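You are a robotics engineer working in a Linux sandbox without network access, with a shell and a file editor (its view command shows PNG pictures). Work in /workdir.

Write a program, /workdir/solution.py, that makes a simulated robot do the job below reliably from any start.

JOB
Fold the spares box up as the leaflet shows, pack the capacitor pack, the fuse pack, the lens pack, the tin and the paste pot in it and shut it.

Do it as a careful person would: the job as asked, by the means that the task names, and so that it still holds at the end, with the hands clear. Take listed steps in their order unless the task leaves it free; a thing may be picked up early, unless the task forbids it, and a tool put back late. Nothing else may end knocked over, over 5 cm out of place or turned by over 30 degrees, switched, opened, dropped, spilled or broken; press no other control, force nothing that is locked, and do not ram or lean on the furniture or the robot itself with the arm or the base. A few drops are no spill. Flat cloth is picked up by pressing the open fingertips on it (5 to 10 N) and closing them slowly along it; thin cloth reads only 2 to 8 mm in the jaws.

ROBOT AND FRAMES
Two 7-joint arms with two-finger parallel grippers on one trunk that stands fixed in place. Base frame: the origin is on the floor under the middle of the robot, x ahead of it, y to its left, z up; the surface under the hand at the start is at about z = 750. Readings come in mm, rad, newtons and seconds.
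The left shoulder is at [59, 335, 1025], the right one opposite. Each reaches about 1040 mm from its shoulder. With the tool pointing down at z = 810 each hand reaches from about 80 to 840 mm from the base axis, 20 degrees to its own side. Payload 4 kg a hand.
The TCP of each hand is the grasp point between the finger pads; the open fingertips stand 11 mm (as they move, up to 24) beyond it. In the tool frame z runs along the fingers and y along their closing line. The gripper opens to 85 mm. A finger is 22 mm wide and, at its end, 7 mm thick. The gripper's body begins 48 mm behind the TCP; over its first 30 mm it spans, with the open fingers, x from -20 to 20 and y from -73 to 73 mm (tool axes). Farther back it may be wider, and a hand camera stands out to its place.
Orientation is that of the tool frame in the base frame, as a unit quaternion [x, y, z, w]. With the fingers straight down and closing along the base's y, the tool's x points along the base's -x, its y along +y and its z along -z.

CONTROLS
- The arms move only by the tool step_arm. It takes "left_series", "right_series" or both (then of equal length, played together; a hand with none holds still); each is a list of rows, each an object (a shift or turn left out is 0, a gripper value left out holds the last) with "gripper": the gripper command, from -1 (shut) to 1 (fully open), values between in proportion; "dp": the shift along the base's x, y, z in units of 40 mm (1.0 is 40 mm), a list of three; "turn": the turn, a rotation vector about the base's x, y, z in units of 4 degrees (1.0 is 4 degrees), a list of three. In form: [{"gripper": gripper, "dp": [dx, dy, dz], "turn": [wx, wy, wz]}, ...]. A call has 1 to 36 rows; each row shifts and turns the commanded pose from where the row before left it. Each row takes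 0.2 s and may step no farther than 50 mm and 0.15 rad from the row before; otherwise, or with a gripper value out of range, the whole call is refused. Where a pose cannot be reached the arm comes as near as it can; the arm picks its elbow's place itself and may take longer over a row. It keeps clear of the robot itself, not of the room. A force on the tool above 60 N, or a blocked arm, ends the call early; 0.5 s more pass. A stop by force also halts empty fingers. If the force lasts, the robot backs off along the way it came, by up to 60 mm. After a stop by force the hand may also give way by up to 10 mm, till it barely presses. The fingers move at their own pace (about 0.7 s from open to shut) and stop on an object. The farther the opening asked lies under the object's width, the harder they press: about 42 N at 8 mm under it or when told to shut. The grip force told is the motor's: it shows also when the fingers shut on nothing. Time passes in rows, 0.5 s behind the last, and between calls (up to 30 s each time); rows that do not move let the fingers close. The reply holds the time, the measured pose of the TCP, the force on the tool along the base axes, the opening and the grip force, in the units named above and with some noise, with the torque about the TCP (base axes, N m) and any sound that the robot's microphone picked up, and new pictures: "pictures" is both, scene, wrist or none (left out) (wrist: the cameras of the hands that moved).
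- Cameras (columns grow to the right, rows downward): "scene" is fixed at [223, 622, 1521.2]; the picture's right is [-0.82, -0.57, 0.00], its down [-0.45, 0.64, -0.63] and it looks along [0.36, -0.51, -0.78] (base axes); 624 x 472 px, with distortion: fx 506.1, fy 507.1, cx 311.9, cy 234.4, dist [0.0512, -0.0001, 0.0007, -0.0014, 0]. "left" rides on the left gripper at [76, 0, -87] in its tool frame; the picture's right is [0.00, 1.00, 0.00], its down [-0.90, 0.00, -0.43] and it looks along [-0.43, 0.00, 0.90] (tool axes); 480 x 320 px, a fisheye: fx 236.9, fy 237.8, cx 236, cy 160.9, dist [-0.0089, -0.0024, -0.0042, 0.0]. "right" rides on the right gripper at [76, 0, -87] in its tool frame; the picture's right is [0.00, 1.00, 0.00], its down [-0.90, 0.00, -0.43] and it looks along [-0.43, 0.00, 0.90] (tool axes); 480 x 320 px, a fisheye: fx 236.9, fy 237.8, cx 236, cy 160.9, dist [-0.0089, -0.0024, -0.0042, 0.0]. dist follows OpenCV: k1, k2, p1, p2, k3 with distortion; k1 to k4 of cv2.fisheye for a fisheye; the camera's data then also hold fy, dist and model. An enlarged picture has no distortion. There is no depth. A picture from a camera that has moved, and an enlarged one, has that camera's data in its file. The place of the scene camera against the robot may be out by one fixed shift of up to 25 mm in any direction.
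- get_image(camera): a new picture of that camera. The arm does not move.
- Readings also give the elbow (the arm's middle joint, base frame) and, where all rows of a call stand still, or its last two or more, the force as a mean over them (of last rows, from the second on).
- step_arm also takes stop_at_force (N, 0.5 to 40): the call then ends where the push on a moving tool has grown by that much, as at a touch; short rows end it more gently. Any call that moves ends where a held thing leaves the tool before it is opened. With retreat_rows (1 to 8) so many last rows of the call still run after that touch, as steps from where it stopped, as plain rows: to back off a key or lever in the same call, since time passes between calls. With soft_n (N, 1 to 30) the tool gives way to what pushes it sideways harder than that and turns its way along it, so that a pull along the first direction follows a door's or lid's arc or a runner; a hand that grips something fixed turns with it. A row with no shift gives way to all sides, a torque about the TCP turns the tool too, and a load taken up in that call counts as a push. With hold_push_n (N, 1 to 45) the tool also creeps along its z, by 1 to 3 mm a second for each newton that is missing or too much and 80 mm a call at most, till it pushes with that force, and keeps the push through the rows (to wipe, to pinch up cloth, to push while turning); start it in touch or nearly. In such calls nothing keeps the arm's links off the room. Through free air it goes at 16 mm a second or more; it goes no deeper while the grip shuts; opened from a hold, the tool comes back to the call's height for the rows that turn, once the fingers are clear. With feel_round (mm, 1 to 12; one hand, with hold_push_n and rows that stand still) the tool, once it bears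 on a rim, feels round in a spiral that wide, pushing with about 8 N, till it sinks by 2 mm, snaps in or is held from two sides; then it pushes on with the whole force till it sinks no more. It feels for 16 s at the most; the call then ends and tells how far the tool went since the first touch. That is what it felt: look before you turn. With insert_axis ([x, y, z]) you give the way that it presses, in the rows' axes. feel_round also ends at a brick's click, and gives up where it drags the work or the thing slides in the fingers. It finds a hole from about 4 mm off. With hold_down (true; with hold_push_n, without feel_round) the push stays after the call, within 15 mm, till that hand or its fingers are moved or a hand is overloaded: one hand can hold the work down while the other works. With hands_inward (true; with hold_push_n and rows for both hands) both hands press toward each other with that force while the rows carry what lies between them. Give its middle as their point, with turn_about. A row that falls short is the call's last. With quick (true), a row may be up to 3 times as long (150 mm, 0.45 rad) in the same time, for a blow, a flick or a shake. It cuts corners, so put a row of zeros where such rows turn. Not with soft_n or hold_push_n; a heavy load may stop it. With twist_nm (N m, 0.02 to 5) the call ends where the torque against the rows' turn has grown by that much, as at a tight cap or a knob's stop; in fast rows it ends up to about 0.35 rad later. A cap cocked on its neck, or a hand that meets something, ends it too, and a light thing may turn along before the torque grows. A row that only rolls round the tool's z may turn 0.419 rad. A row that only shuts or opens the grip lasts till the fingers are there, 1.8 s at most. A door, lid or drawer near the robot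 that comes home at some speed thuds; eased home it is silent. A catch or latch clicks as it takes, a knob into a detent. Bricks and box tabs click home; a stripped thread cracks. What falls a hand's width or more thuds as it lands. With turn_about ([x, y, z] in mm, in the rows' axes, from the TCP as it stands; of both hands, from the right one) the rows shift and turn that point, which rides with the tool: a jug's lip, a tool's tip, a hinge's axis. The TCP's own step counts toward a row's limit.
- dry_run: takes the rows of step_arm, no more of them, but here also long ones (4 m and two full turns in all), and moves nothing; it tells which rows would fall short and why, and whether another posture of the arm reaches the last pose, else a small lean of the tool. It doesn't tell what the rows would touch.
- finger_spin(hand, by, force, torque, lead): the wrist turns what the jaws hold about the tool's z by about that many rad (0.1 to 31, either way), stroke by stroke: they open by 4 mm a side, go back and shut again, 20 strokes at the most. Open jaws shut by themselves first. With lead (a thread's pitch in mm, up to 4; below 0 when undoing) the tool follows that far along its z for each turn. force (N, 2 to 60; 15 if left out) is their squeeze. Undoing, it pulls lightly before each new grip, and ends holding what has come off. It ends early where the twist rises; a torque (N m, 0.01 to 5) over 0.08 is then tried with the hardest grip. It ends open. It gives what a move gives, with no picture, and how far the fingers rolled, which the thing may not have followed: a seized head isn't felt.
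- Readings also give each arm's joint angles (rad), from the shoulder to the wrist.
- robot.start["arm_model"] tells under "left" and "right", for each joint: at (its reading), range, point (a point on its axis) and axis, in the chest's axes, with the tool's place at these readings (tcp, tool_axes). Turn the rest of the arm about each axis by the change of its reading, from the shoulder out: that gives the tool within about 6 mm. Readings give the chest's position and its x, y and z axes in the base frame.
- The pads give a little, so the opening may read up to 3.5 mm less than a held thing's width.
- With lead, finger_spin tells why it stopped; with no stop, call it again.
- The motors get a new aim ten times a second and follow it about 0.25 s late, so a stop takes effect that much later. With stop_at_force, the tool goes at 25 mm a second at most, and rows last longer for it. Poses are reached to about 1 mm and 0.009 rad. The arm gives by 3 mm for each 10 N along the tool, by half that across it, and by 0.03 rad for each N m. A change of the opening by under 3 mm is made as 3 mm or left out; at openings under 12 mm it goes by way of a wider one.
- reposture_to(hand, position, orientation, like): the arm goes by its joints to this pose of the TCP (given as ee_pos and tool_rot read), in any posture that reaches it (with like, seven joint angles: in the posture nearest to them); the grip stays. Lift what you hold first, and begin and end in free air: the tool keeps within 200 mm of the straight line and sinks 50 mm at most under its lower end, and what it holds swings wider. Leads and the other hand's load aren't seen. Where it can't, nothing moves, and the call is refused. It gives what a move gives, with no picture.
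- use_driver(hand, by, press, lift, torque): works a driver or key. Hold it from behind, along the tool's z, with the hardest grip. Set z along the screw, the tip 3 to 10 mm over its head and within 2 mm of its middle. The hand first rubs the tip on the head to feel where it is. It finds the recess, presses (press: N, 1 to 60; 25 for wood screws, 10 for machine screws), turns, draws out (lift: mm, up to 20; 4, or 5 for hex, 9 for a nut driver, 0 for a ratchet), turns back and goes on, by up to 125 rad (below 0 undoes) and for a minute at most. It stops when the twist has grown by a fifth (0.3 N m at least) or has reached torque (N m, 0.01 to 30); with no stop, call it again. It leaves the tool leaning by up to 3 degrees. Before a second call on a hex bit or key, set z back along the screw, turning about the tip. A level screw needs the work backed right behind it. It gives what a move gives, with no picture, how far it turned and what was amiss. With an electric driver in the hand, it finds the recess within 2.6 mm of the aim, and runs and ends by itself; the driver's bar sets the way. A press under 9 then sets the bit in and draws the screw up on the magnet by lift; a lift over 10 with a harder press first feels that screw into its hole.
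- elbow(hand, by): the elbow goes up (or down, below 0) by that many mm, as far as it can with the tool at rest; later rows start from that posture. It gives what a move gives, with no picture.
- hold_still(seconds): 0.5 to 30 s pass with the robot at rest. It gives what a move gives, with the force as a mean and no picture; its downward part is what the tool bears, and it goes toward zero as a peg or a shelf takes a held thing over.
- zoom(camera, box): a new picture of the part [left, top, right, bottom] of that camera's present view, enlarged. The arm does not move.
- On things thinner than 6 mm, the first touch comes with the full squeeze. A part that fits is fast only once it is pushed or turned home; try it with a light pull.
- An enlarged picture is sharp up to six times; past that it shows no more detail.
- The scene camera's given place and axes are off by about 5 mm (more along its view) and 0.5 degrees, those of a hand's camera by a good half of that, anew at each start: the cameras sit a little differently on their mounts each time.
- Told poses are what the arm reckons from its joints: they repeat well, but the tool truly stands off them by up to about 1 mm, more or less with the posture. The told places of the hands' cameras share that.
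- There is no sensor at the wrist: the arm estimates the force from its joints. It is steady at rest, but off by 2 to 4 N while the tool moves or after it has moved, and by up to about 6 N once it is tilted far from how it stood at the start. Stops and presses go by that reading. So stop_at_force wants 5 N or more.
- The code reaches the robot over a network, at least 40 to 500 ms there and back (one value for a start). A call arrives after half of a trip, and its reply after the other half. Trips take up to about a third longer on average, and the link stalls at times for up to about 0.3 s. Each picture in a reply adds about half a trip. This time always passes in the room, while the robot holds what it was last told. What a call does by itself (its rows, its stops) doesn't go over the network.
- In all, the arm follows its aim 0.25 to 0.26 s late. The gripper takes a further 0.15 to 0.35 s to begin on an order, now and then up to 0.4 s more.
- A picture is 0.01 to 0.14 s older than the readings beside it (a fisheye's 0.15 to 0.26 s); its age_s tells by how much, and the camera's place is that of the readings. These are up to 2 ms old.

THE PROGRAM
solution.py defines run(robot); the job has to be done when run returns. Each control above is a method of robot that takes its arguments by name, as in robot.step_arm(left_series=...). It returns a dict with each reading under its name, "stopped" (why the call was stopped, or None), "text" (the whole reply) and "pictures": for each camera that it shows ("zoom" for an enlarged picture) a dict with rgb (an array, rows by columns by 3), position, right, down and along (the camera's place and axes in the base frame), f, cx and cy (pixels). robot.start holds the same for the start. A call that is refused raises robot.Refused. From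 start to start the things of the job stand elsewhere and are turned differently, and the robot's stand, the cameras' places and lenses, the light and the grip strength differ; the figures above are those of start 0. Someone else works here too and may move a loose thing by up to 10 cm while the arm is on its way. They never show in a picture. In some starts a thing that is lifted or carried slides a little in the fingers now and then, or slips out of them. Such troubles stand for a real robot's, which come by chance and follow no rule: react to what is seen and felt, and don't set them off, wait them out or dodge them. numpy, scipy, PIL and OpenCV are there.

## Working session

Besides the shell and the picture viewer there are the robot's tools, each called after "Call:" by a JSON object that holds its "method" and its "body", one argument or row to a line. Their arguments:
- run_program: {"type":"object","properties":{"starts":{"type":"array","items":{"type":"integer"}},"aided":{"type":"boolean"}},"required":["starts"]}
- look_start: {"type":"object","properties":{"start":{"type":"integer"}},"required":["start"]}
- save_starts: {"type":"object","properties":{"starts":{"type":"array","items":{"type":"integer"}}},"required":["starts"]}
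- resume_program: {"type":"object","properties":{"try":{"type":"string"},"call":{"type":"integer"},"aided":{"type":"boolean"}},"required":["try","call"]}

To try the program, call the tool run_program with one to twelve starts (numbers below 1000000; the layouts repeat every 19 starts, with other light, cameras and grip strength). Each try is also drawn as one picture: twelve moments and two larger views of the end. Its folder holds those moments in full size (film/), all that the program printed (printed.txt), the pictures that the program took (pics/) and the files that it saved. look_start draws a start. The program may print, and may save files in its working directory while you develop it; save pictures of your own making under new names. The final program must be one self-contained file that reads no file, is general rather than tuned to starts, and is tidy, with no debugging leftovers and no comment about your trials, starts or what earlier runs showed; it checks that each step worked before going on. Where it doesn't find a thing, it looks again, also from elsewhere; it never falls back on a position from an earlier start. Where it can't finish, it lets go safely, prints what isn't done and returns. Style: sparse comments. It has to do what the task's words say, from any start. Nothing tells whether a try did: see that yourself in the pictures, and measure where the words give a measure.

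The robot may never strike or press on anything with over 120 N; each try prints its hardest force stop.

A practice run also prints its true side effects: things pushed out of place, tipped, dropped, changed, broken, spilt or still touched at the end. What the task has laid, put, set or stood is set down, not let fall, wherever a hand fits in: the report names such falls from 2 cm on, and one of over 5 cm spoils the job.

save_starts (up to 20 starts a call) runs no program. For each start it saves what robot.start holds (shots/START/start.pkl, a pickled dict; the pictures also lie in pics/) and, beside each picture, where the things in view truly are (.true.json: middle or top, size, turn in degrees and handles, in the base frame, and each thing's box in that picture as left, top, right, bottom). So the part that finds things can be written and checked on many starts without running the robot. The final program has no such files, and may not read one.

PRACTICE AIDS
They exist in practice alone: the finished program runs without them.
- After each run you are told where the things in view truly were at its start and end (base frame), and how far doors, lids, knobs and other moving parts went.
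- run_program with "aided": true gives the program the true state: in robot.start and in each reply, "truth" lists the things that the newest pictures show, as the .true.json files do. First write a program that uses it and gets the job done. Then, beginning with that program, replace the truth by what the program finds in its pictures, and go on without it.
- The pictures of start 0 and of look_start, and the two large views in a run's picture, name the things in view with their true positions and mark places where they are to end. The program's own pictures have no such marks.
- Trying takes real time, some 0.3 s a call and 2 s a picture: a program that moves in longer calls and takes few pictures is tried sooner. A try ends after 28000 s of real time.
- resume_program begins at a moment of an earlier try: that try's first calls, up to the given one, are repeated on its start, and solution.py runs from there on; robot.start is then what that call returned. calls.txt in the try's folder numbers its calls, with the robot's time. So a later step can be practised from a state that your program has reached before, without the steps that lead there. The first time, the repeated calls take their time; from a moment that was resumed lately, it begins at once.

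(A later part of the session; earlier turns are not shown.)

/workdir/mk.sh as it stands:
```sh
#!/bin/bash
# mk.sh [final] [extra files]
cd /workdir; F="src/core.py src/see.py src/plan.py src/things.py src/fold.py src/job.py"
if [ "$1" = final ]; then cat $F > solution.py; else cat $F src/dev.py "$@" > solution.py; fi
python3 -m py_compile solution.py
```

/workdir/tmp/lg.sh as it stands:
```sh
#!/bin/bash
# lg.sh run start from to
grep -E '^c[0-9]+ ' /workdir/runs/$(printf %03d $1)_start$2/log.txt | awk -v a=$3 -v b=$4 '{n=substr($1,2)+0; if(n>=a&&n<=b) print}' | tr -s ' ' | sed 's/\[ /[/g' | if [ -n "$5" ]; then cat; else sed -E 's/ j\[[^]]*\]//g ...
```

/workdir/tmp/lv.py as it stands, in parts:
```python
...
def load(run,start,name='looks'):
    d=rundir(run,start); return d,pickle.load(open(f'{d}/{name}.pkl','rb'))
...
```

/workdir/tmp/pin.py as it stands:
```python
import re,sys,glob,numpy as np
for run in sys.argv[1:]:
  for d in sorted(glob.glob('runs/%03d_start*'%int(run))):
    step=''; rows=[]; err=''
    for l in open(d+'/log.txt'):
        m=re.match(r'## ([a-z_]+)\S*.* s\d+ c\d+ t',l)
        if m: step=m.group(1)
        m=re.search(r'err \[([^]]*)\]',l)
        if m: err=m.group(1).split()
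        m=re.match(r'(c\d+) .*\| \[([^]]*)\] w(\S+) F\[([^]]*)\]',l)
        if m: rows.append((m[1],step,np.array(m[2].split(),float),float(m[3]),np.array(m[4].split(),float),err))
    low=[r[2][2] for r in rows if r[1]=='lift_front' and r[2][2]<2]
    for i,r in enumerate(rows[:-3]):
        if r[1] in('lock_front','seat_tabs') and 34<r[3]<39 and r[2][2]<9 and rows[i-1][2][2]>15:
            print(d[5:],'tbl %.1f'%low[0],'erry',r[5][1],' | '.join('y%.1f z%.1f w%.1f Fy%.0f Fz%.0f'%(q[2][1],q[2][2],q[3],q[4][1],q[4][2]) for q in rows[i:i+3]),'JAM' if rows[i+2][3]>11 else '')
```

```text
truly, at the start (base frame, mm): spares box middle [453.0, 224.0, 752.0], turned -14.0 degrees; capacitor pack middle [484.0, -84.0, 767.0], turned 8.0 degrees; spares box inside top [453.0, 226.0, 753.0], turned -14.0 degrees; fuse pack middle [487.0, -257.0, 764.0], turned 15.0 degrees; lens pack middle [531.0, -162.0, 765.0], turned 6.0 degrees; tin middle [465.0, -175.0, 764.0], turned 17.0 degrees; paste pot middle [555.0, -244.0, 766.0], turned 17.0 degrees; black parts tray middle [501.0, -168.0, 755.0], turned 11.0 degrees; spares box front wall middle [429.0, 133.0, 752.0], turned to 0.0 degrees (shut 90.0, open 0.0); spares box wall top middle [423.0, 108.0, 752.0], turned to 0.0 degrees (shut 90.0, open 0.0); spares box inner wall middle [417.0, 83.0, 752.0], turned to 0.0 degrees (shut 90.0, open 0.0); spares box right front ear middle [549.0, 100.0, 752.0], turned to -0.0 degrees (shut 90.0, open 0.0); spares box left front ear middle [309.0, 161.0, 752.0], turned to 0.0 degrees (shut 90.0, open 0.0); spares box right side middle [573.0, 193.0, 752.0], turned to -0.0 degrees (shut 90.0, open 0.0); spares box left side middle [332.0, 255.0, 752.0], turned to 0.0 degrees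 (shut 90.0, open 0.0); spares box back wall middle [476.0, 315.0, 752.0], turned to 0.0 degrees (shut 90.0, open 0.0)
truly, at the end (base frame, mm): spares box inside top [445.0, 152.0, 753.0], turned -15.0 degrees; black parts tray middle [501.0, -168.0, 755.0], turned 11.0 degrees; yellow cloth middle [654.0, 572.0, 772.0], its own corners [[544.0, 541.0, 751.0], [668.0, 535.0, 751.0], [698.0, 652.0, 751.0], [625.0, 518.0, 772.0]], 18% lying open; spares box back wall middle [463.0, 221.0, 774.0], turned to 87.2 degrees (shut 90.0, open 0.0); spares box left lid wing middle [352.0, 180.0, 779.0], turned to 91.0 degrees (shut 90.0, open 0.0); spares box left side middle [346.0, 177.0, 774.0], turned to 89.6 degrees (shut 90.0, open 0.0); spares box lid middle [446.0, 157.0, 796.0], turned to 93.2 degrees (shut 90.0, open 0.0)
truly, parts that move: spares box front wall turns from 90 (shut) to 0 (open) degrees: 0 at the start, 0 to 90.6 on the way, 89.3 at the end; spares box wall top turns from 90 (shut) to 0 (open) degrees: 0 at the start, 0 to 99.2 on the way, 90 at the end; spares box inner wall turns from 90 (shut) to 0 (open) degrees: 0 at the start, 0 to 108.5 on the way, 89.1 at the end; spares box right front ear turns from 90 (shut) to 0 (open) degrees: -0 at the start, -75.2 to 159.9 on the way, 89.6 at the end; spares box left front ear turns from 90 (shut) to 0 (open) degrees: 0 at the start, -72.8 to 155.9 on the way, 89.6 at the end; spares box right side turns from 90 (shut) to 0 (open) degrees: -0 at the start, -0 to 159.7 on the way, 90.3 at the end; spares box left side turns from 90 (shut) to 0 (open) degrees: 0 at the start, 0 to 158.9 on the way, 89.6 at the end; spares box back wall turns from 90 (shut) to 0 (open) degrees: 0 at the start,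 -0.2 to 90.6 on the way, 87.2 at the end

start 508: the program ran to its end; ended at 741 s after 394 calls; force stops 0; side effects: none; picture: runs/056_start508/film.png
truly, at the start (base frame, mm): spares box middle [571.0, 53.0, 752.0], turned -42.0 degrees; capacitor pack middle [595.0, -361.0, 767.0], turned -159.0 degrees; spares box inside top [572.0, 54.0, 753.0], turned -42.0 degrees; fuse pack middle [553.0, -194.0, 764.0], turned -152.0 degrees; lens pack middle [532.0, -297.0, 765.0], turned -161.0 degrees; tin middle [593.0, -269.0, 764.0], turned -150.0 degrees; paste pot middle [491.0, -222.0, 766.0], turned -150.0 degrees; spares box left side middle [479.0, 137.0, 752.0], turned to 0.0 degrees (shut 90.0, open 0.0); spares box back wall middle [634.0, 123.0, 752.0], turned to 0.0 degrees (shut 90.0, open 0.0); spares box front wall middle [507.0, -17.0, 752.0], turned to -0.0 degrees (shut 90.0, open 0.0); spares box left back ear middle [542.0, 206.0, 752.0], turned to 0.0 degrees (shut 90.0, open 0.0); spares box left front ear middle [414.0, 65.0, 752.0], turned to 0.0 degrees (shut 90.0, open 0.0); spares box wall top middle [490.0, -36.0, 752.0], turned to 0.0 degrees (shut 90.0, open 0.0); spares box inner wall middle [473.0, -55.0, 752.0], turned to 0.0 degrees (shut 90.0, open 0.0); spares box right side middle [662.0, -31.0, 752.0], turned to -0.0 degrees (shut 90.0, open 0.0); spares box lid middle [694.0, 188.0, 752.0], turned to -0.0 degrees (shut 90.0, open 0.0)
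truly, at the end (base frame, mm): spares box inside top [481.0, 93.0, 753.0], turned -21.0 degrees; black parts tray middle [560.0, -284.0, 755.0], turned -156.0 degrees; spares box back wall middle [506.0, 160.0, 774.0], turned to 87.1 degrees (shut 90.0, open 0.0); yellow cloth middle [754.0, 422.0, 772.0], its own corners [[644.0, 391.0, 751.0], [767.0, 386.0, 751.0], [798.0, 503.0, 751.0], [725.0, 368.0, 772.0]], 18% lying open; spares box left side middle [386.0, 127.0, 774.0], turned to 90.3 degrees (shut 90.0, open 0.0); spares box wall top middle [457.0, 27.0, 797.0], turned to 90.9 degrees (shut 90.0, open 0.0)
truly, parts that move: spares box left side turns from 90 (shut) to 0 (open) degrees: 0 at the start, 0 to 157.6 on the way, 90.3 at the end; spares box back wall turns from 90 (shut) to 0 (open) degrees: 0 at the start, -0.2 to 90.6 on the way, 87.1 at the end; spares box front wall turns from 90 (shut) to 0 (open) degrees: -0 at the start, -0 to 90.6 on the way, 89.3 at the end; spares box left back ear turns from 90 (shut) to 0 (open) degrees: 0 at the start, -68.6 to 163.5 on the way, 89.4 at the end; spares box left front ear turns from 90 (shut) to 0 (open) degrees: 0 at the start, -68.6 to 156.4 on the way, 89.6 at the end; spares box wall top turns from 90 (shut) to 0 (open) degrees: 0 at the start, 0 to 98.5 on the way, 90.9 at the end; spares box inner wall turns from 90 (shut) to 0 (open) degrees: 0 at the start, 0 to 108.8 on the way, 88.2 at the end; spares box right side turns from 90 (shut) to 0 (open) degrees: -0 at the start, -0 to 159.6 on the way, 90 at the end

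start 509: the program ran to its end; ended at 777 s after 427 calls; force stops 0; side effects: none; picture: runs/056_start509/film.png
truly, at the start (base frame, mm): spares box middle [499.0, 174.0, 752.0], turned -70.0 degrees; capacitor pack middle [608.0, -70.0, 767.0], turned -59.0 degrees; spares box inside top [501.0, 174.0, 753.0], turned -70.0 degrees; fuse pack middle [450.0, -140.0, 764.0], turned -52.0 degrees; lens pack middle [555.0, -143.0, 765.0], turned -61.0 degrees; tin middle [518.0, -88.0, 764.0], turned -50.0 degrees; paste pot middle [489.0, -197.0, 766.0], turned -50.0 degrees; black parts tray middle [538.0, -118.0, 755.0], turned -56.0 degrees; spares box back wall middle [588.0, 207.0, 752.0], turned to 0.0 degrees (shut 90.0, open 0.0); spares box left side middle [456.0, 290.0, 752.0], turned to -0.0 degrees (shut 90.0, open 0.0); spares box front wall middle [411.0, 141.0, 752.0], turned to -0.0 degrees (shut 90.0, open 0.0); spares box left back ear middle [544.0, 323.0, 752.0], turned to 0.0 degrees (shut 90.0, open 0.0); spares box wall top middle [387.0, 132.0, 752.0], turned to 0.0 degrees (shut 90.0, open 0.0); spares box left front ear middle [365.0, 256.0, 752.0], turned to -0.0 degrees (shut 90.0, open 0.0); spares box right side middle [543.0, 58.0, 752.0], turned to 0.0 degrees (shut 90.0, open 0.0); spares box inner wall middle [363.0, 123.0, 752.0], turned to 0.0 degrees (shut 90.0, open 0.0)
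truly, at the end (base frame, mm): spares box inside top [452.0, 142.0, 753.0], turned -16.0 degrees; spares box left back ear middle [397.0, 228.0, 774.0], turned to 89.3 degrees (shut 90.0, open 0.0); yellow cloth middle [654.0, 572.0, 772.0], its own corners [[544.0, 541.0, 751.0], [667.0, 536.0, 751.0], [698.0, 653.0, 751.0], [625.0, 518.0, 772.0]], 18% lying open; black parts tray middle [538.0, -118.0, 755.0], turned -56.0 degrees; spares box back wall middle [471.0, 211.0, 774.0], turned to 87.1 degrees (shut 90.0, open 0.0); spares box left lid wing middle [360.0, 171.0, 780.0], turned to 91.5 degrees (shut 90.0, open 0.0); spares box left side middle [354.0, 169.0, 774.0], turned to 89.6 degrees (shut 90.0, open 0.0); spares box lid middle [453.0, 148.0, 797.0], turned to 92.5 degrees (shut 90.0, open 0.0)
truly, parts that move: spares box back wall turns from 90 (shut) to 0 (open) degrees: 0 at the start, 0 to 90.6 on the way, 87.1 at the end; spares box left side turns from 90 (shut) to 0 (open) degrees: -0 at the start, -0 to 158.4 on the way, 89.6 at the end; spares box front wall turns from 90 (shut) to 0 (open) degrees: -0 at the start, -0 to 90.6 on the way, 89.3 at the end; spares box left back ear turns from 90 (shut) to 0 (open) degrees: 0 at the start, -71.2 to 160.8 on the way, 89.3 at the end; spares box wall top turns from 90 (shut) to 0 (open) degrees: 0 at the start, 0 to 99.1 on the way, 92 at the end; spares box left front ear turns from 90 (shut) to 0 (open) degrees: -0 at the start, -71.2 to 159.8 on the way, 89.6 at the end; spares box right side turns from 90 (shut) to 0 (open) degrees: 0 at the start, 0 to 158.8 on the way, 90.3 at the end; spares box inner wall turns from 90 (shut) to 0 (open) degrees: 0 at the start, 0 to 109.5 on the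 way, 87.1 at the end

start 510: the program ran to its end; ended at 748 s after 425 calls; force stops 0; side effects: none; picture: runs/056_start510/film.png
truly, at the start (base frame, mm): spares box middle [497.0, 25.0, 752.0], turned -90.0 degrees; capacitor pack middle [548.0, -224.0, 767.0], turned 77.0 degrees; spares box inside top [499.0, 25.0, 753.0], turned -90.0 degrees; fuse pack middle [711.0, -283.0, 764.0], turned 84.0 degrees; lens pack middle [637.0, -207.0, 765.0], turned 75.0 degrees; tin middle [626.0, -273.0, 764.0], turned 86.0 degrees; paste pot middle [722.0, -215.0, 766.0], turned 86.0 degrees; spares box front wall middle [403.0, 25.0, 752.0], turned to -0.0 degrees (shut 90.0, open 0.0); spares box left side middle [497.0, 149.0, 752.0], turned to 0.0 degrees (shut 90.0, open 0.0); spares box wall top middle [377.0, 25.0, 752.0], turned to -0.0 degrees (shut 90.0, open 0.0); spares box left front ear middle [401.0, 149.0, 752.0], turned to -0.0 degrees (shut 90.0, open 0.0); spares box inner wall middle [352.0, 25.0, 752.0], turned to -0.0 degrees (shut 90.0, open 0.0); spares box back wall middle [591.0, 25.0, 752.0], turned to -0.0 degrees (shut 90.0, open 0.0); spares box left back ear middle [591.0, 149.0, 752.0], turned to 0.0 degrees (shut 90.0, open 0.0); spares box right side middle [497.0, -99.0, 752.0], turned to 0.0 degrees (shut 90.0, open 0.0); spares box right front ear middle [400.0, -99.0, 752.0], turned to -0.0 degrees (shut 90.0, open 0.0)
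truly, at the end (base frame, mm): spares box inside top [480.0, 91.0, 753.0], turned -20.0 degrees; black parts tray middle [632.0, -238.0, 755.0], turned 80.0 degrees; spares box left back ear middle [432.0, 180.0, 774.0], turned to 89.4 degrees (shut 90.0, open 0.0); spares box back wall middle [505.0, 158.0, 774.0], turned to 87.1 degrees (shut 90.0, open 0.0); yellow cloth middle [754.0, 472.0, 772.0], its own corners [[644.0, 441.0, 751.0], [768.0, 435.0, 751.0], [798.0, 552.0, 751.0], [725.0, 418.0, 772.0]], 18% lying open; spares box left lid wing middle [390.0, 128.0, 780.0], turned to 90.3 degrees (shut 90.0, open 0.0); spares box wall top middle [456.0, 26.0, 797.0], turned to 86.9 degrees (shut 90.0, open 0.0); spares box left side middle [385.0, 125.0, 774.0], turned to 90.3 degrees (shut 90.0, open 0.0); spares box front wall middle [455.0, 22.0, 774.0], turned to 89.3 degrees (shut 90.0, open 0.0)
truly, parts that move: spares box front wall turns from 90 (shut) to 0 (open) degrees: -0 at the start, -0 to 90.6 on the way, 89.3 at the end; spares box left side turns from 90 (shut) to 0 (open) degrees: 0 at the start, 0 to 159.1 on the way, 90.3 at the end; spares box wall top turns from 90 (shut) to 0 (open) degrees: -0 at the start, -0 to 99 on the way, 86.9 at the end; spares box left front ear turns from 90 (shut) to 0 (open) degrees: -0 at the start, -73.2 to 160.6 on the way, 89.6 at the end; spares box inner wall turns from 90 (shut) to 0 (open) degrees: -0 at the start, -0 to 108.9 on the way, 92.3 at the end; spares box back wall turns from 90 (shut) to 0 (open) degrees: -0 at the start, -0.4 to 90.6 on the way, 87.1 at the end; spares box left back ear turns from 90 (shut) to 0 (open) degrees: 0 at the start, -73.2 to 162.7 on the way, 89.4 at the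 end; spares box right side turns from 90 (shut) to 0 (open) degrees: 0 at the start, 0 to 159.5 on the way, 89.7 at the end

start 511: the program ran to its end; ended at 819 s after 485 calls; force stops 0; side effects: none; picture: runs/056_start511/film.png
truly, at the start (base frame, mm): spares box middle [582.0, 21.0, 752.0], turned -68.0 degrees; capacitor pack middle [538.0, -246.0, 767.0], turned 87.0 degrees; spares box inside top [583.0, 22.0, 753.0], turned -68.0 degrees; fuse pack middle [708.0, -276.0, 764.0], turned 94.0 degrees; lens pack middle [623.0, -215.0, 765.0], turned 85.0 degrees; tin middle [623.0, -282.0, 764.0], turned 96.0 degrees; paste pot middle [708.0, -207.0, 766.0], turned 96.0 degrees; black parts tray middle [623.0, -246.0, 755.0], turned 90.0 degrees; spares box left front ear middle [445.0, 99.0, 752.0], turned to -0.0 degrees (shut 90.0, open 0.0); spares box inner wall middle [447.0, -34.0, 752.0], turned to 0.0 degrees (shut 90.0, open 0.0); spares box wall top middle [470.0, -24.0, 752.0], turned to 0.0 degrees (shut 90.0, open 0.0); spares box front wall middle [494.0, -14.0, 752.0], turned to -0.0 degrees (shut 90.0, open 0.0); spares box right front ear middle [539.0, -130.0, 752.0], turned to 0.0 degrees (shut 90.0, open 0.0); spares box left side middle [535.0, 136.0, 752.0], turned to -0.0 degrees (shut 90.0, open 0.0); spares box right side middle [628.0, -94.0, 752.0], turned to 0.0 degrees (shut 90.0, open 0.0); spares box left back ear middle [622.0, 171.0, 752.0], turned to 0.0 degrees (shut 90.0, open 0.0)
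truly, at the end (base frame, mm): spares box middle [481.0, 94.0, 752.0], turned -21.0 degrees; capacitor pack middle [461.0, 132.0, 766.0], turned 70.0 degrees; spares box inside top [481.0, 96.0, 753.0], turned -21.0 degrees; fuse pack middle [421.0, 86.0, 763.0], turned 70.0 degrees; lens pack middle [596.0, -230.0, 768.0], turned 88.0 degrees; tin middle [623.0, -282.0, 764.0], turned 96.0 degrees; paste pot middle [708.0, -207.0, 766.0], turned 96.0 degrees; spares box lid flap middle [563.0, 312.0, 852.0], turned to 48.3 degrees (shut 90.0, open 0.0); spares box left lid wing middle [448.0, 283.0, 818.0], turned to 90.4 degrees (shut 90.0, open 0.0); black parts tray middle [623.0, -246.0, 755.0], turned 90.0 degrees; spares box lid middle [541.0, 254.0, 802.0], turned to 4.4 degrees (shut 90.0, open 0.0); spares box left back ear middle [434.0, 188.0, 774.0], turned to 82.9 degrees (shut 90.0, open 0.0); spares box right lid wing middle [630.0, 215.0, 818.0], turned to 90.1 degrees (shut 90.0, open 0.0); spares box back wall middle [513.0, 180.0, 761.0], turned to 24.4 degrees (shut 90.0, open 0.0); yellow cloth middle [754.0, 422.0, 772.0], its own corners [[644.0, 391.0, 751.0], [767.0, 386.0, 751.0], [798.0, 503.0, 751.0], [725.0, 368.0, 772.0]], 18% lying open; spares box left side middle [385.0, 130.0, 774.0], turned to 89.8 degrees (shut 90.0, open 0.0)
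truly, parts that move: spares box left front ear turns from 90 (shut) to 0 (open) degrees: -0 at the start, -71.5 to 157 on the way, 89.6 at the end; spares box inner wall turns from 90 (shut) to 0 (open) degrees: 0 at the start, 0 to 108.4 on the way, 90.2 at the end; spares box wall top turns from 90 (shut) to 0 (open) degrees: 0 at the start, 0 to 99.2 on the way, 88.9 at the end; spares box front wall turns from 90 (shut) to 0 (open) degrees: -0 at the start, -0 to 90.6 on the way, 89.3 at the end; spares box right front ear turns from 90 (shut) to 0 (open) degrees: 0 at the start, -73.1 to 158.7 on the way, 89.6 at the end; spares box left side turns from 90 (shut) to 0 (open) degrees: -0 at the start, -0 to 158.6 on the way, 89.8 at the end; spares box right side turns from 90 (shut) to 0 (open) degrees: 0 at the start, 0 to 159.1 on the way, 89.7 at the end; spares box left back ear turns from 90 (shut) to 0 (open) degrees: 0 at the start, -71.5 to 161.6 on the way, 82.9 at the end
Stopped: the lens pack is not to be seen. Not done: packing the lens pack, packing the tin, packing the paste pot, checking the packing, shutting the lid
```

```bash
cd /workdir; ls runs/056_start511 runs/056_start511/pics | tr '\n' ' ' | cut -c1-2500; echo; sed -n 305,345p runs/056_start511/calls.txt | tr '\n' ';'; for s in 509 510; do echo; echo $s; ls runs/056_start$s/pics | grep png | tr '\n' ' ' | sed 's/.png//g; s/_right/r/g; s/_left/l/g'; done
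```

```text
runs/056_start511: calls.txt film film.png pics printed.txt solution.py  runs/056_start511/pics: 000_left.json 000_left.png 000_right.json 000_right.png 000_scene.json 000_scene.png 006_left.json 006_left.png 007_right.json 007_right.png 011_left.json 011_left.png 012_right.json 012_right.png 018_left.json 018_left.png 020_right.json 020_right.png 025_right.json 025_right.png 026_left.json 026_left.png 049_left.json 049_left.png 059_left.json 059_left.png 070_left.json 070_left.png 075_right.json 075_right.png 076_left.json 076_left.png 099_left.json 099_left.png 107_left.json 107_left.png 108_right.json 108_right.png 118_right.json 118_right.png 121_right.json 121_right.png 127_right.json 127_right.png 132_left.json 132_left.png 133_right.json 133_right.png 149_right.json 149_right.png 153_left.json 153_left.png 154_right.json 154_right.png 174_right.json 174_right.png 178_right.json 178_right.png 191_right.json 191_right.png 196_right.json 196_right.png 197_left.json 197_left.png 204_left.json 204_left.png 210_left.json 210_left.png 213_left.json 213_left.png 218_left.json 218_left.png 224_right.json 224_right.png 225_left.json 225_left.png 242_left.json 242_left.png 246_right.json 246_right.png 247_left.json 247_left.png 257_left.json 257_left.png 260_left.json 260_left.png 273_left.json 273_left.png 282_left.json 282_left.png 283_right.json 283_right.png 286_left.json 286_left.png 287_right.json 287_right.png 291_left.json 291_left.png 292_right.json 292_right.png 296_right.json 296_right.png 297_left.json 297_left.png 306_left.json 306_left.png 309_left.json 309_left.png 322_left.json 322_left.png 325_left.json 325_left.png 338_left.json 338_left.png 341_left.json 341_left.png 356_left.json 356_left.png 357_right.json 357_right.png 362_right.json 362_right.png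 365_right.json 365_right.png 368_right.json 368_right.png 374_left.json 374_left.png 375_right.json 375_right.png 383_right.json 383_right.png 387_right.json 387_right.png 393_left.json 393_left.png 394_right.json 394_right.png 402_right.json 402_right.png 406_right.json 406_right.png 419_left.json 419_left.png 420_right.json 420_right.png 423_left.json 423_left.png 424_right.json 424_right.png 429_left.json 429_left.png 430_right.json 430_right.png 434_right.json 434_right.png 437_right.json 437_right.png 441_right.json 441_right.png 445_right.json 445_right.png 448_right.json 448_right.png 451_right.json 451_right.png 459_left.json 459_left.png 460_right.json 460_right.png 464_left.json 464_le

305 511.3 s step_arm;306 512.9 s step_arm;307 515.9 s step_arm;308 518.2 s step_arm;309 522.1 s step_arm;310 526.9 s step_arm;311 529.0 s step_arm;312 530.1 s hold_still;313 530.2 s get_image;314 530.4 s get_image;315 533.2 s step_arm;316 537.7 s step_arm;317 538.8 s hold_still;318 538.9 s get_image;319 541.4 s step_arm;320 542.5 s hold_still;321 542.5 s get_image;322 546.1 s step_arm;323 547.1 s hold_still;324 547.2 s get_image;325 549.4 s step_arm;326 551.2 s step_arm;327 552.9 s step_arm;328 556.1 s step_arm;329 557.3 s hold_still;330 557.3 s get_image;331 557.5 s get_image;332 560.9 s step_arm;333 563.3 s step_arm;334 564.5 s step_arm;335 566.0 s step_arm;336 566.8 s step_arm;337 567.9 s hold_still;338 567.9 s get_image;339 570.2 s step_arm;340 574.5 s step_arm;341 575.5 s hold_still;342 575.6 s get_image;343 578.1 s step_arm;344 579.9 s step_arm;345 581.8 s step_arm;
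509
000l 000r 000_scene 007l 008r 012l 013r 018l 019r 023r 024l 048l 059l 069l 075l 076r 097r 102l 103r 112r 115r 121r 126l 127r 142r 146l 147r 168r 171r 187r 191r 192l 201l 206l 210l 215l 219r 220l 238l 242r 243l 253l 256l 269l 272l 285l 290l 305l 306r 310r 313r 317r 323l 324r 331r 336r 342l 343r 350r 355r 361l 362r 369r 374r 386l 387r 391l 392r 397l 398r 402r 405r 408r 415l 416r 423r 427r 434l 435r 442r 445l 446r 447r 451r 452l 470l 471r 
510
000l 000r 000_scene 006l 007r 011l 012r 018l 019r 024r 025l 046l 054l 065l 070r 071l 093l 101l 102r 112r 117r 123r 127l 128r 144r 148l 149r 169r 172r 185r 190r 191l 198l 204l 207l 213l 217r 218l 236l 240r 241l 251l 254l 267l 270l 283l 286l 301l 302r 307r 310r 313r 319l 320r 328r 332r 339l 340r 347r 351r 358l 359r 366r 370r 383l 384r 387l 388r 393l 394r 399r 402r 405r 411l 412r 420r 424r 430l 431r 438r 442l 443r 444r 448r 449l 467l 468r 
```

```bash
cd /workdir; sed -n 343,362p runs/056_start511/calls.txt | tr '\n' ';'; cat > tmp/ps.py <<'E'
import sys,cv2,numpy as np
ims=[]
for a in sys.argv[2:]:
    run,s,n=a.split(':'); im=cv2.imread('/workdir/runs/%03d_start%s/pics/%03d_%s.png'%(int(run),s,int(n[:-1]),'left' if n[-1]=='l' else 'right'))
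    cv2.putText(im,a,(4,14),0,0.5,(0,255,255),1); ims.append(im)
c=int(sys.argv[1])
while len(ims)%c: ims.append(ims[0]*0)
cv2.imwrite('/workdir/tmp/a.png',np.vstack([np.hstack(ims[i:i+c]) for i in range(0,len(ims),c)]))
E
python3 tmp/ps.py 3 56:511:406r 56:511:434r 56:511:437r 56:509:374r 56:509:402r 56:509:408r 56:510:370r 56:510:399r 56:510:405r
```

```text
343 578.1 s step_arm;344 579.9 s step_arm;345 581.8 s step_arm;346 586.3 s step_arm;347 587.4 s hold_still;348 587.5 s get_image;349 587.6 s get_image;350 590.4 s step_arm;351 593.0 s step_arm;352 594.2 s step_arm;353 595.6 s step_arm;354 596.4 s step_arm;355 597.5 s hold_still;356 597.6 s get_image;357 599.9 s step_arm;358 603.4 s step_arm;359 604.5 s hold_still;360 604.6 s get_image;361 607.1 s step_arm;362 608.9 s step_arm;
```

View /workdir/tmp/a.png

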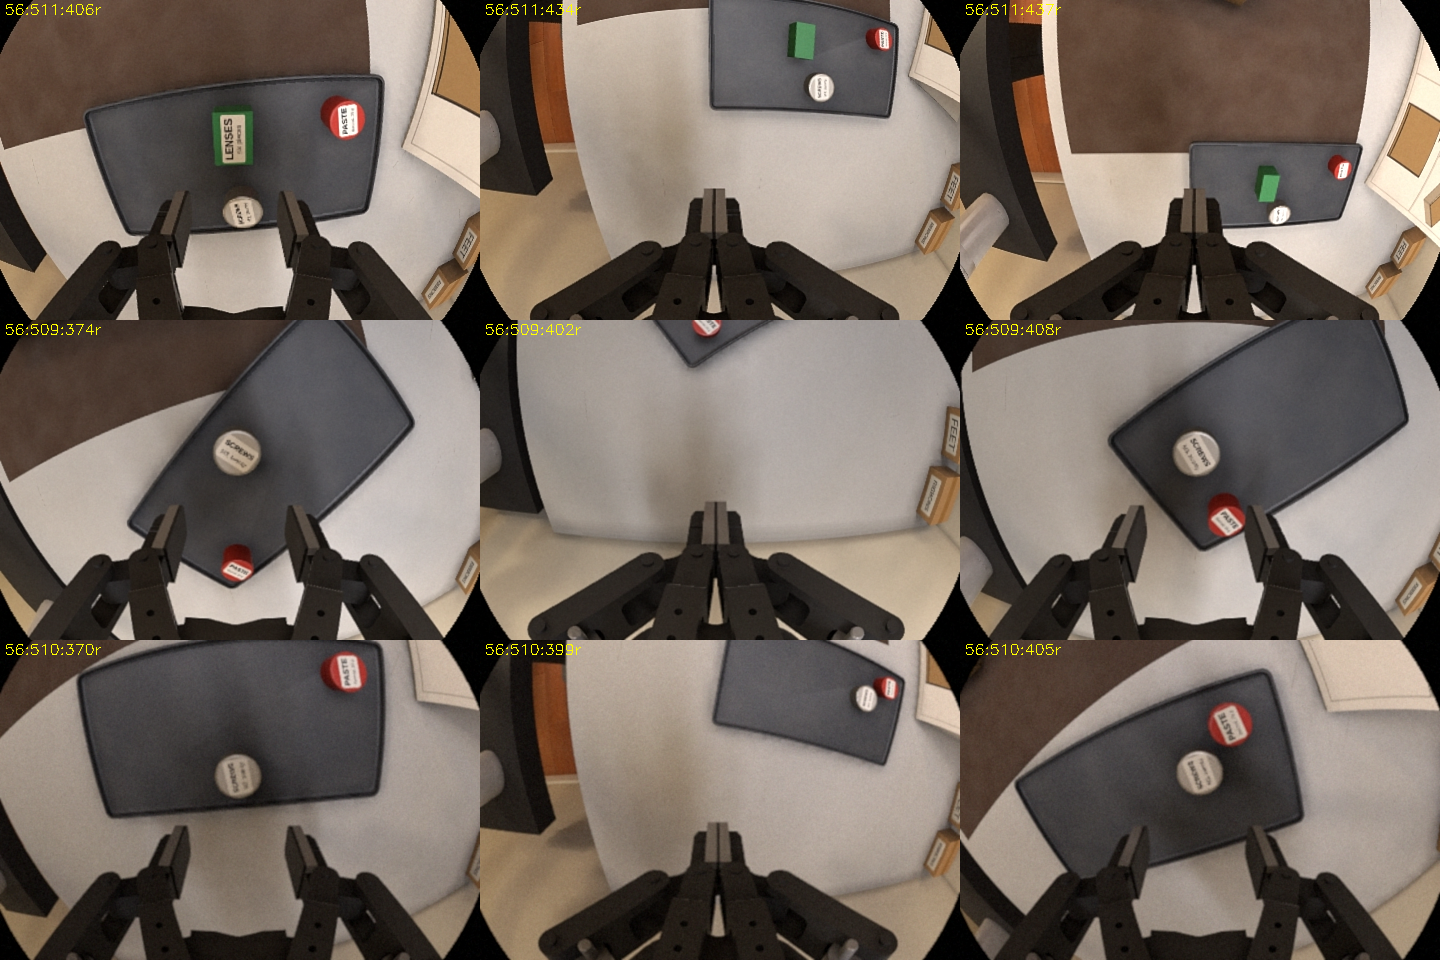

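```bash
cd /workdir; sed -n 358,372p runs/056_start511/calls.txt | tr '\n' ';'; ./mk.sh
```

```text
358 603.4 s step_arm;359 604.5 s hold_still;360 604.6 s get_image;361 607.1 s step_arm;362 608.9 s step_arm;363 610.7 s step_arm;364 611.8 s hold_still;365 612.5 s step_arm;366 614.3 s step_arm;367 618.2 s step_arm;368 619.0 s step_arm;369 623.5 s step_arm;370 624.7 s elbow;371 625.8 s hold_still;372 625.9 s get_image;
```

Call:
{"method": "run_program", "body": {
  "starts": [511],
  "aided": true
}}

```text
start 511: the program ran to its end; ended at 762 s after 445 calls; force stops 0; side effects: none; picture: runs/057_start511/film.png
truly, at the start (base frame, mm): spares box middle [582.0, 21.0, 752.0], turned -68.0 degrees; capacitor pack middle [538.0, -246.0, 767.0], turned 87.0 degrees; spares box inside top [583.0, 22.0, 753.0], turned -68.0 degrees; fuse pack middle [708.0, -276.0, 764.0], turned 94.0 degrees; lens pack middle [623.0, -215.0, 765.0], turned 85.0 degrees; tin middle [623.0, -282.0, 764.0], turned 96.0 degrees; paste pot middle [708.0, -207.0, 766.0], turned 96.0 degrees; black parts tray middle [623.0, -246.0, 755.0], turned 90.0 degrees; spares box left front ear middle [445.0, 99.0, 752.0], turned to -0.0 degrees (shut 90.0, open 0.0); spares box inner wall middle [447.0, -34.0, 752.0], turned to 0.0 degrees (shut 90.0, open 0.0); spares box wall top middle [470.0, -24.0, 752.0], turned to 0.0 degrees (shut 90.0, open 0.0); spares box front wall middle [494.0, -14.0, 752.0], turned to -0.0 degrees (shut 90.0, open 0.0); spares box right front ear middle [539.0, -130.0, 752.0], turned to 0.0 degrees (shut 90.0, open 0.0); spares box left side middle [535.0, 136.0, 752.0], turned to -0.0 degrees (shut 90.0, open 0.0); spares box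 right side middle [628.0, -94.0, 752.0], turned to 0.0 degrees (shut 90.0, open 0.0); spares box left back ear middle [622.0, 171.0, 752.0], turned to 0.0 degrees (shut 90.0, open 0.0)
truly, at the end (base frame, mm): spares box inside top [481.0, 102.0, 753.0], turned -24.0 degrees; black parts tray middle [623.0, -246.0, 755.0], turned 90.0 degrees; spares box back wall middle [510.0, 167.0, 774.0], turned to 87.2 degrees (shut 90.0, open 0.0); spares box left lid wing middle [394.0, 144.0, 779.0], turned to 91.6 degrees (shut 90.0, open 0.0); spares box left side middle [388.0, 142.0, 774.0], turned to 90.3 degrees (shut 90.0, open 0.0); yellow cloth middle [754.0, 422.0, 772.0], its own corners [[644.0, 391.0, 751.0], [767.0, 386.0, 751.0], [798.0, 503.0, 751.0], [725.0, 368.0, 772.0]], 18% lying open
truly, parts that move: spares box left front ear turns from 90 (shut) to 0 (open) degrees: -0 at the start, -72.3 to 94.1 on the way, 89.6 at the end; spares box inner wall turns from 90 (shut) to 0 (open) degrees: 0 at the start, 0 to 109.5 on the way, 91 at the end; spares box wall top turns from 90 (shut) to 0 (open) degrees: 0 at the start, 0 to 88.7 on the way, 88.1 at the end; spares box front wall turns from 90 (shut) to 0 (open) degrees: -0 at the start, -0 to 90.6 on the way, 89.3 at the end; spares box right front ear turns from 90 (shut) to 0 (open) degrees: 0 at the start, -72.7 to 157.9 on the way, 89.6 at the end; spares box left side turns from 90 (shut) to 0 (open) degrees: -0 at the start, -0 to 158.8 on the way, 90.3 at the end; spares box right side turns from 90 (shut) to 0 (open) degrees: 0 at the start, 0 to 158.9 on the way, 90.5 at the end; spares box left back ear turns from 90 (shut) to 0 (open) degrees: 0 at the start, -72.2 to 163 on the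 way, 89.4 at the end
```

```bash
cd /workdir; cp runs/sol_final1.py solution.py; sed -n '/^fold_ear\[1, -1/,/^curl/p' runs/057_start511/out.txt | cut -c1-210; echo ...; sed -n "/^pack\['lens/,/^pack\['tin/p" runs/057_start511/out.txt | cut -c1-200; python3 - <<'E'
import pickle,numpy as np
I=pickle.load(open('/workdir/runs/057_start511/items.pkl','rb'))
for i,e in enumerate(I):
    t=e['truth'].get('lens pack')
    if t: print(i,e['shots'][0][1],np.round(t['centre']),t['yaw'],end='; ')
E
```

```text
fold_ear[1, -1] s4 c77 t146 at [475.  93.] -20
   #7 c84 lr q0.93 mv [-0.1  0.4] -0.1 err [ 0.1 -0.4] -0.3  (0.2s)
   #8 c93 r q1.00,1.00 mv [ 0.7 -0.8] 0.1 err [ 0.8 -1.2] -0.2 s+ 86/86 fe+ 83/81 (0.3s)
fold_ear[-1, -1] s5 c93 t180 at [475.  92.] -20
   #9 c96 r q0.98 mv [-0.7 -0.4] 0.2 err [-0.1 -1.6] -0.1  (0.1s)
   #10 c101 r q0.87,0.96 mv [-2.7  9.4] -3.3 err [-1.4 -1.2] 0.5 s- 86/94 fe- 83/94 (0.3s)
lift_front s6 c101 t194 at [475. 102.] -23
   #11 c106 lr q0.94 mv [ 1.8 -0.8] -0.6 err [ 0.4 -2. ] -0.1 s- 86/94 fe- 83/94 (0.2s)
   #12 c120 r q0.93,0.90 mv [1.4 0.8] 0.5 err [ 0.7 -1.2] -0.2 fw 32/32 s- 86/94 fe- 83/94 (0.3s)
curl_front s7 c120 t219 at [478. 100.] -23
...
pack['lens pack'] s17 c358 t615 at [481. 102.] -24
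   i5 c362 cap 0.00  | fus 0.18  | len 0.87 1,3 | tin 0.96 1,2 | pas 0.85 -0,1
   #39 c369 lr q0.82 mv [0.4 1.3] 0.1 err [0.3 2.5] 0.1 wt 80/88 iw 100/91 (0.2s)
   i6 c376 cap 0.73 0,-0 | fus 0.70 2,2 | len 0.87 -0,1 | tin 0.19  | pas 0.35 -6,47
pack['tin'] s18 c376 t646 at [482. 103.] -24
0 320 [ 623. -215.  765.] 85.0; 1 326 [ 623. -215.  765.] 85.0; 2 340 [ 623. -215.  765.] 85.0; 3 344 [ 623. -215.  765.] 85.0; 4 358 [ 623. -215.  765.] 85.0; 5 362 [ 623. -215.  765.] 85.0; 6 376 [471.  76. 764.] 66.0; 7 380 [471.  76. 764.] 66.0; 8 394 [471.  76. 764.] 66.0; 9 398 [471.  76. 764.] 66.0; 10 412 [471.  76. 764.] 66.0; 11 417 [471.  76. 764.] 66.0; 
```

```bash
cd /workdir; tmp/lg.sh 57 511 94 101; sed -n '/^curl/,/^fold_ear\[-1, 1/p' runs/057_start511/out.txt | cut -c1-210; echo; tmp/lg.sh 55 111 92 101;  python3 tmp/pin.py 57; grep -n -B3 -A3 "TROUBLE" runs/042_start12/out.txt runs/046_start2/out.txt runs/048_start15/out.txt runs/046_start1/out.txt | cut -d/ -f2- | cut -c1-170 | head -40
```

```text
c94 t182.7 [-20.1 18.6 7.2] w0.0 F[-1.7 -0.8 34. ] | [-146.1 -73.3 75.3] w0.0 F[0. 0.5 0.3]
c95 t183.8 [-20.1 18.6 7.2] w0.0 F[-1.7 -0.8 33.9] | [-146.3 -73.5 75.5] w0.0 F[-0.1 0.8 0.1]
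c96 t183.8 [-20.1 18.6 7.2] w0.0 F[-1.7 -0.8 33.9] | [-146.3 -73.5 75.5] w0.0 F[-0.1 0.8 0.1]
c97 t185.2 [-19.4 19. 7.2] w0.0 F[-1.9 -0.7 34.2] | [-146.2 -73.7 7. ] w0.0 F[-0.5 0.5 0. ]
c98 t189.4 [-18.6 28.6 7. ] w0.0 F[-3.8 11. 32.8] | [-74.6 -66.5 11. ] w0.0 F[2.6 -33.9 14. ]
c99 t192.7 [-18.5 28.8 7.1] w0.0 F[-3.9 10.4 33.4] | [-164.6 -96.1 100.1] w0.0 F[-0.5 1. -0.5]
c100 t193.7 [-18.4 28.6 7.1] w0.0 F[-3.8 10.3 33.5] | [-164.9 -95.9 99.7] w0.0 F[-0.5 1.2 -0.2]
c101 t193.7 [-18.4 28.6 7.1] w0.0 F[-3.8 10.3 33.5] | [-164.9 -95.9 99.7] w0.0 F[-0.5 1.2 -0.2]
curl_front s7 c120 t219 at [478. 100.] -23
   #13 c125 lr q0.79 mv [-0.4 -0.7] 0.1 err [ 0.3 -1.9] -0.1 s- 86/94 fe- 83/94 (0.2s)
   #14 c143 r q0.97,0.95 mv [-0.4 -0.4] 0.5 err [-0.2 -2.5] 0.3 fw 53/51 wt 57/40 iw 32/7 s- 91/94 fe- 88/94 s+ 91/92 fe+ 88/88 (0.3s)
lock_front s8 c143 t259 at [477. 100.] -23
   #15 c146 r q0.93 mv [-0.7 -0.7] 0.4 err [-0.8 -3.2] 0.6 wt 57/40 iw 32/7 fe- 88/94 (0.1s)
  note c153 t276: ['stopped in row 6 (right hand): the held thing left the tool; the commanded pose is now the measured one']
   #16 c160 r q0.95,0.94 mv [0.9 0.8] -0.3 err [-0.2 -1.2] 0.2 fw 89/90 wt 80/72 iw 100/107 (0.2s)
   #17 c166 rl q0.93 mv [-0.3  0.1] -0.4 err [-0.5 -1.1] -0.1 wt 80/72 iw 100/107 (0.2s)
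  note c168 t296: ['heard: click, click']
fold_ear[-1, 1] s9 c170 t298 at [477. 100.] -23

c92 t189.5 [-19.2 16.5 7.1] w0.0 F[-3.7 1.4 33.3] | [-146.3 -72.3 74.5] w0.0 F[2.3 -0.3 0.6]
c93 t191.3 [-17.7 14.5 7.1] w0.0 F[-3.7 1.4 33.4] | [-145.7 -72.4 6.9] w0.0 F[0.6 0.3 1.3]
c94 t195.8 [-17.5 14.8 7.1] w0.0 F[-2.9 2.5 33.2] | [-77. -41.5 8.8] w0.0 F[1.1 -0.8 1.5]
c95 t199.1 [-17.5 14.8 7.1] w0.0 F[-2.9 2.4 33.1] | [-165.2 -96.2 99.6] w0.0 F[0.5 -0.6 1. ]
c96 t200.3 [-17.4 14.8 7.1] w0.0 F[-2.8 2.4 33.2] | [-165.5 -95.9 99.5] w0.0 F[0.6 -0.2 0.8]
c97 t200.3 [-17.4 14.8 7.1] w0.0 F[-2.8 2.4 33.2] | [-165.5 -95.9 99.5] w0.0 F[0.6 -0.2 0.8]
c98 t202.0 [-22.1 15.5 20.3] w0.0 F[0.6 0.8 -1.9] | [-165.4 -95.7 99.4] w0.0 F[0.8 -0.4 0.9]
c99 t204.4 [15.6 -30.7 75.1] w0.0 F[0.3 1.2 0.1] | [-112.9 -154.1 74.6] w0.0 F[0.7 0.9 0.7]
c100 t205.6 [15.5 -30.3 75.2] w0.0 F[0.4 1. 0.2] | [-112.9 -153.9 74.6] w0.0 F[0.7 0.9 0.8]
c101 t205.6 [15.5 -30.3 75.2] w0.0 F[0.4 1. 0.2] | [-112.9 -153.9 74.6] w0.0 F[0.7 0.9 0.8]
042_start12/out.txt-64-fold_tuck['flap'] s15 c237 t425 at [456. 147.] -40
042_start12/out.txt-65-   #30 c240 l q0.78 mv [ 2.1 -2.1] -0.1 err [ 0.3 -1.8] 0.3 be+ 87/82 (0.2s)
042_start12/out.txt-66-   #31 c251 l q0.62,0.64,0.72,0.53 mv [-0.2 -0.7] 0.1 err [ 0.2 -2.5] 0.4 f 23/51 be+ 87/82 (0.8s)
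042_start12/out.txt:67:  TROUBLE c251: it did not stay folded
042_start12/out.txt-68-  note c265 t480: ['left hand out of reach, approached as far as the arm can: row 1']
042_start12/out.txt-69-  note c266 t481: ['right hand out of reach, approached as far as the arm can: row 1']
042_start12/out.txt-70-  ELBOW c266 right 78->62
--
048_start15/out.txt-52-fold_tuck['flap'] s15 c243 t447 at [448. 140.] -17
048_start15/out.txt-53-   #30 c247 l q0.85 mv [-0.3  1.5] 0.4 err [-0.1  0.9] -0.4 iw 100/92 (0.2s)
048_start15/out.txt-54-   #31 c262 lr q0.93,0.91 mv [ 1.1 -2.9] 0.4 err [ 1.  -0.5] 0.3 b 0 wt 80/87 iw 100/92 l 7/2 f 22/50 (0.6s)
048_start15/out.txt:55:  TROUBLE c262: it did not stay folded
048_start15/out.txt-56-  ELBOW c268 right 81->66
048_start15/out.txt-57-  ELBOW c277 left 79->57
048_start15/out.txt-58-   #32 c280 lrl q0.94 mv [-0.1  0.7] -0.2 err [0.6 0.4] -0.2 wt 80/87 f 22/50 (1.2s)
--
046_start1/out.txt-62-   i3 c289 cap 0.83 1,0 | fus 0.39 1,-2 | len 0.73 0,-0 | tin 0.95 0,0 | pas 0.73 0,0
046_start1/out.txt-63-  note c293 t562: ['stopped in row 17 (right hand): the held thing left the tool; the commanded pose is now the measured one']
046_start1/out.txt-64-   #32 c298 lr q0.92 mv [-0.   0.9] -0.1 err [1.  1.2] 0.3  (0.3s)
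046_start1/out.txt:65:  TROUBLE c298: the capacitor pack slipped out
046_start1/out.txt-66-  ELBOW c312 left 73->49
046_start1/out.txt-67-  ELBOW c313 right 113->47
046_start1/out.txt-68-   #33 c316 lrl q0.93 mv [-0.7 -1.7] -0.1 err [ 0.3 -0.4] 0.3  (1.6s)
```

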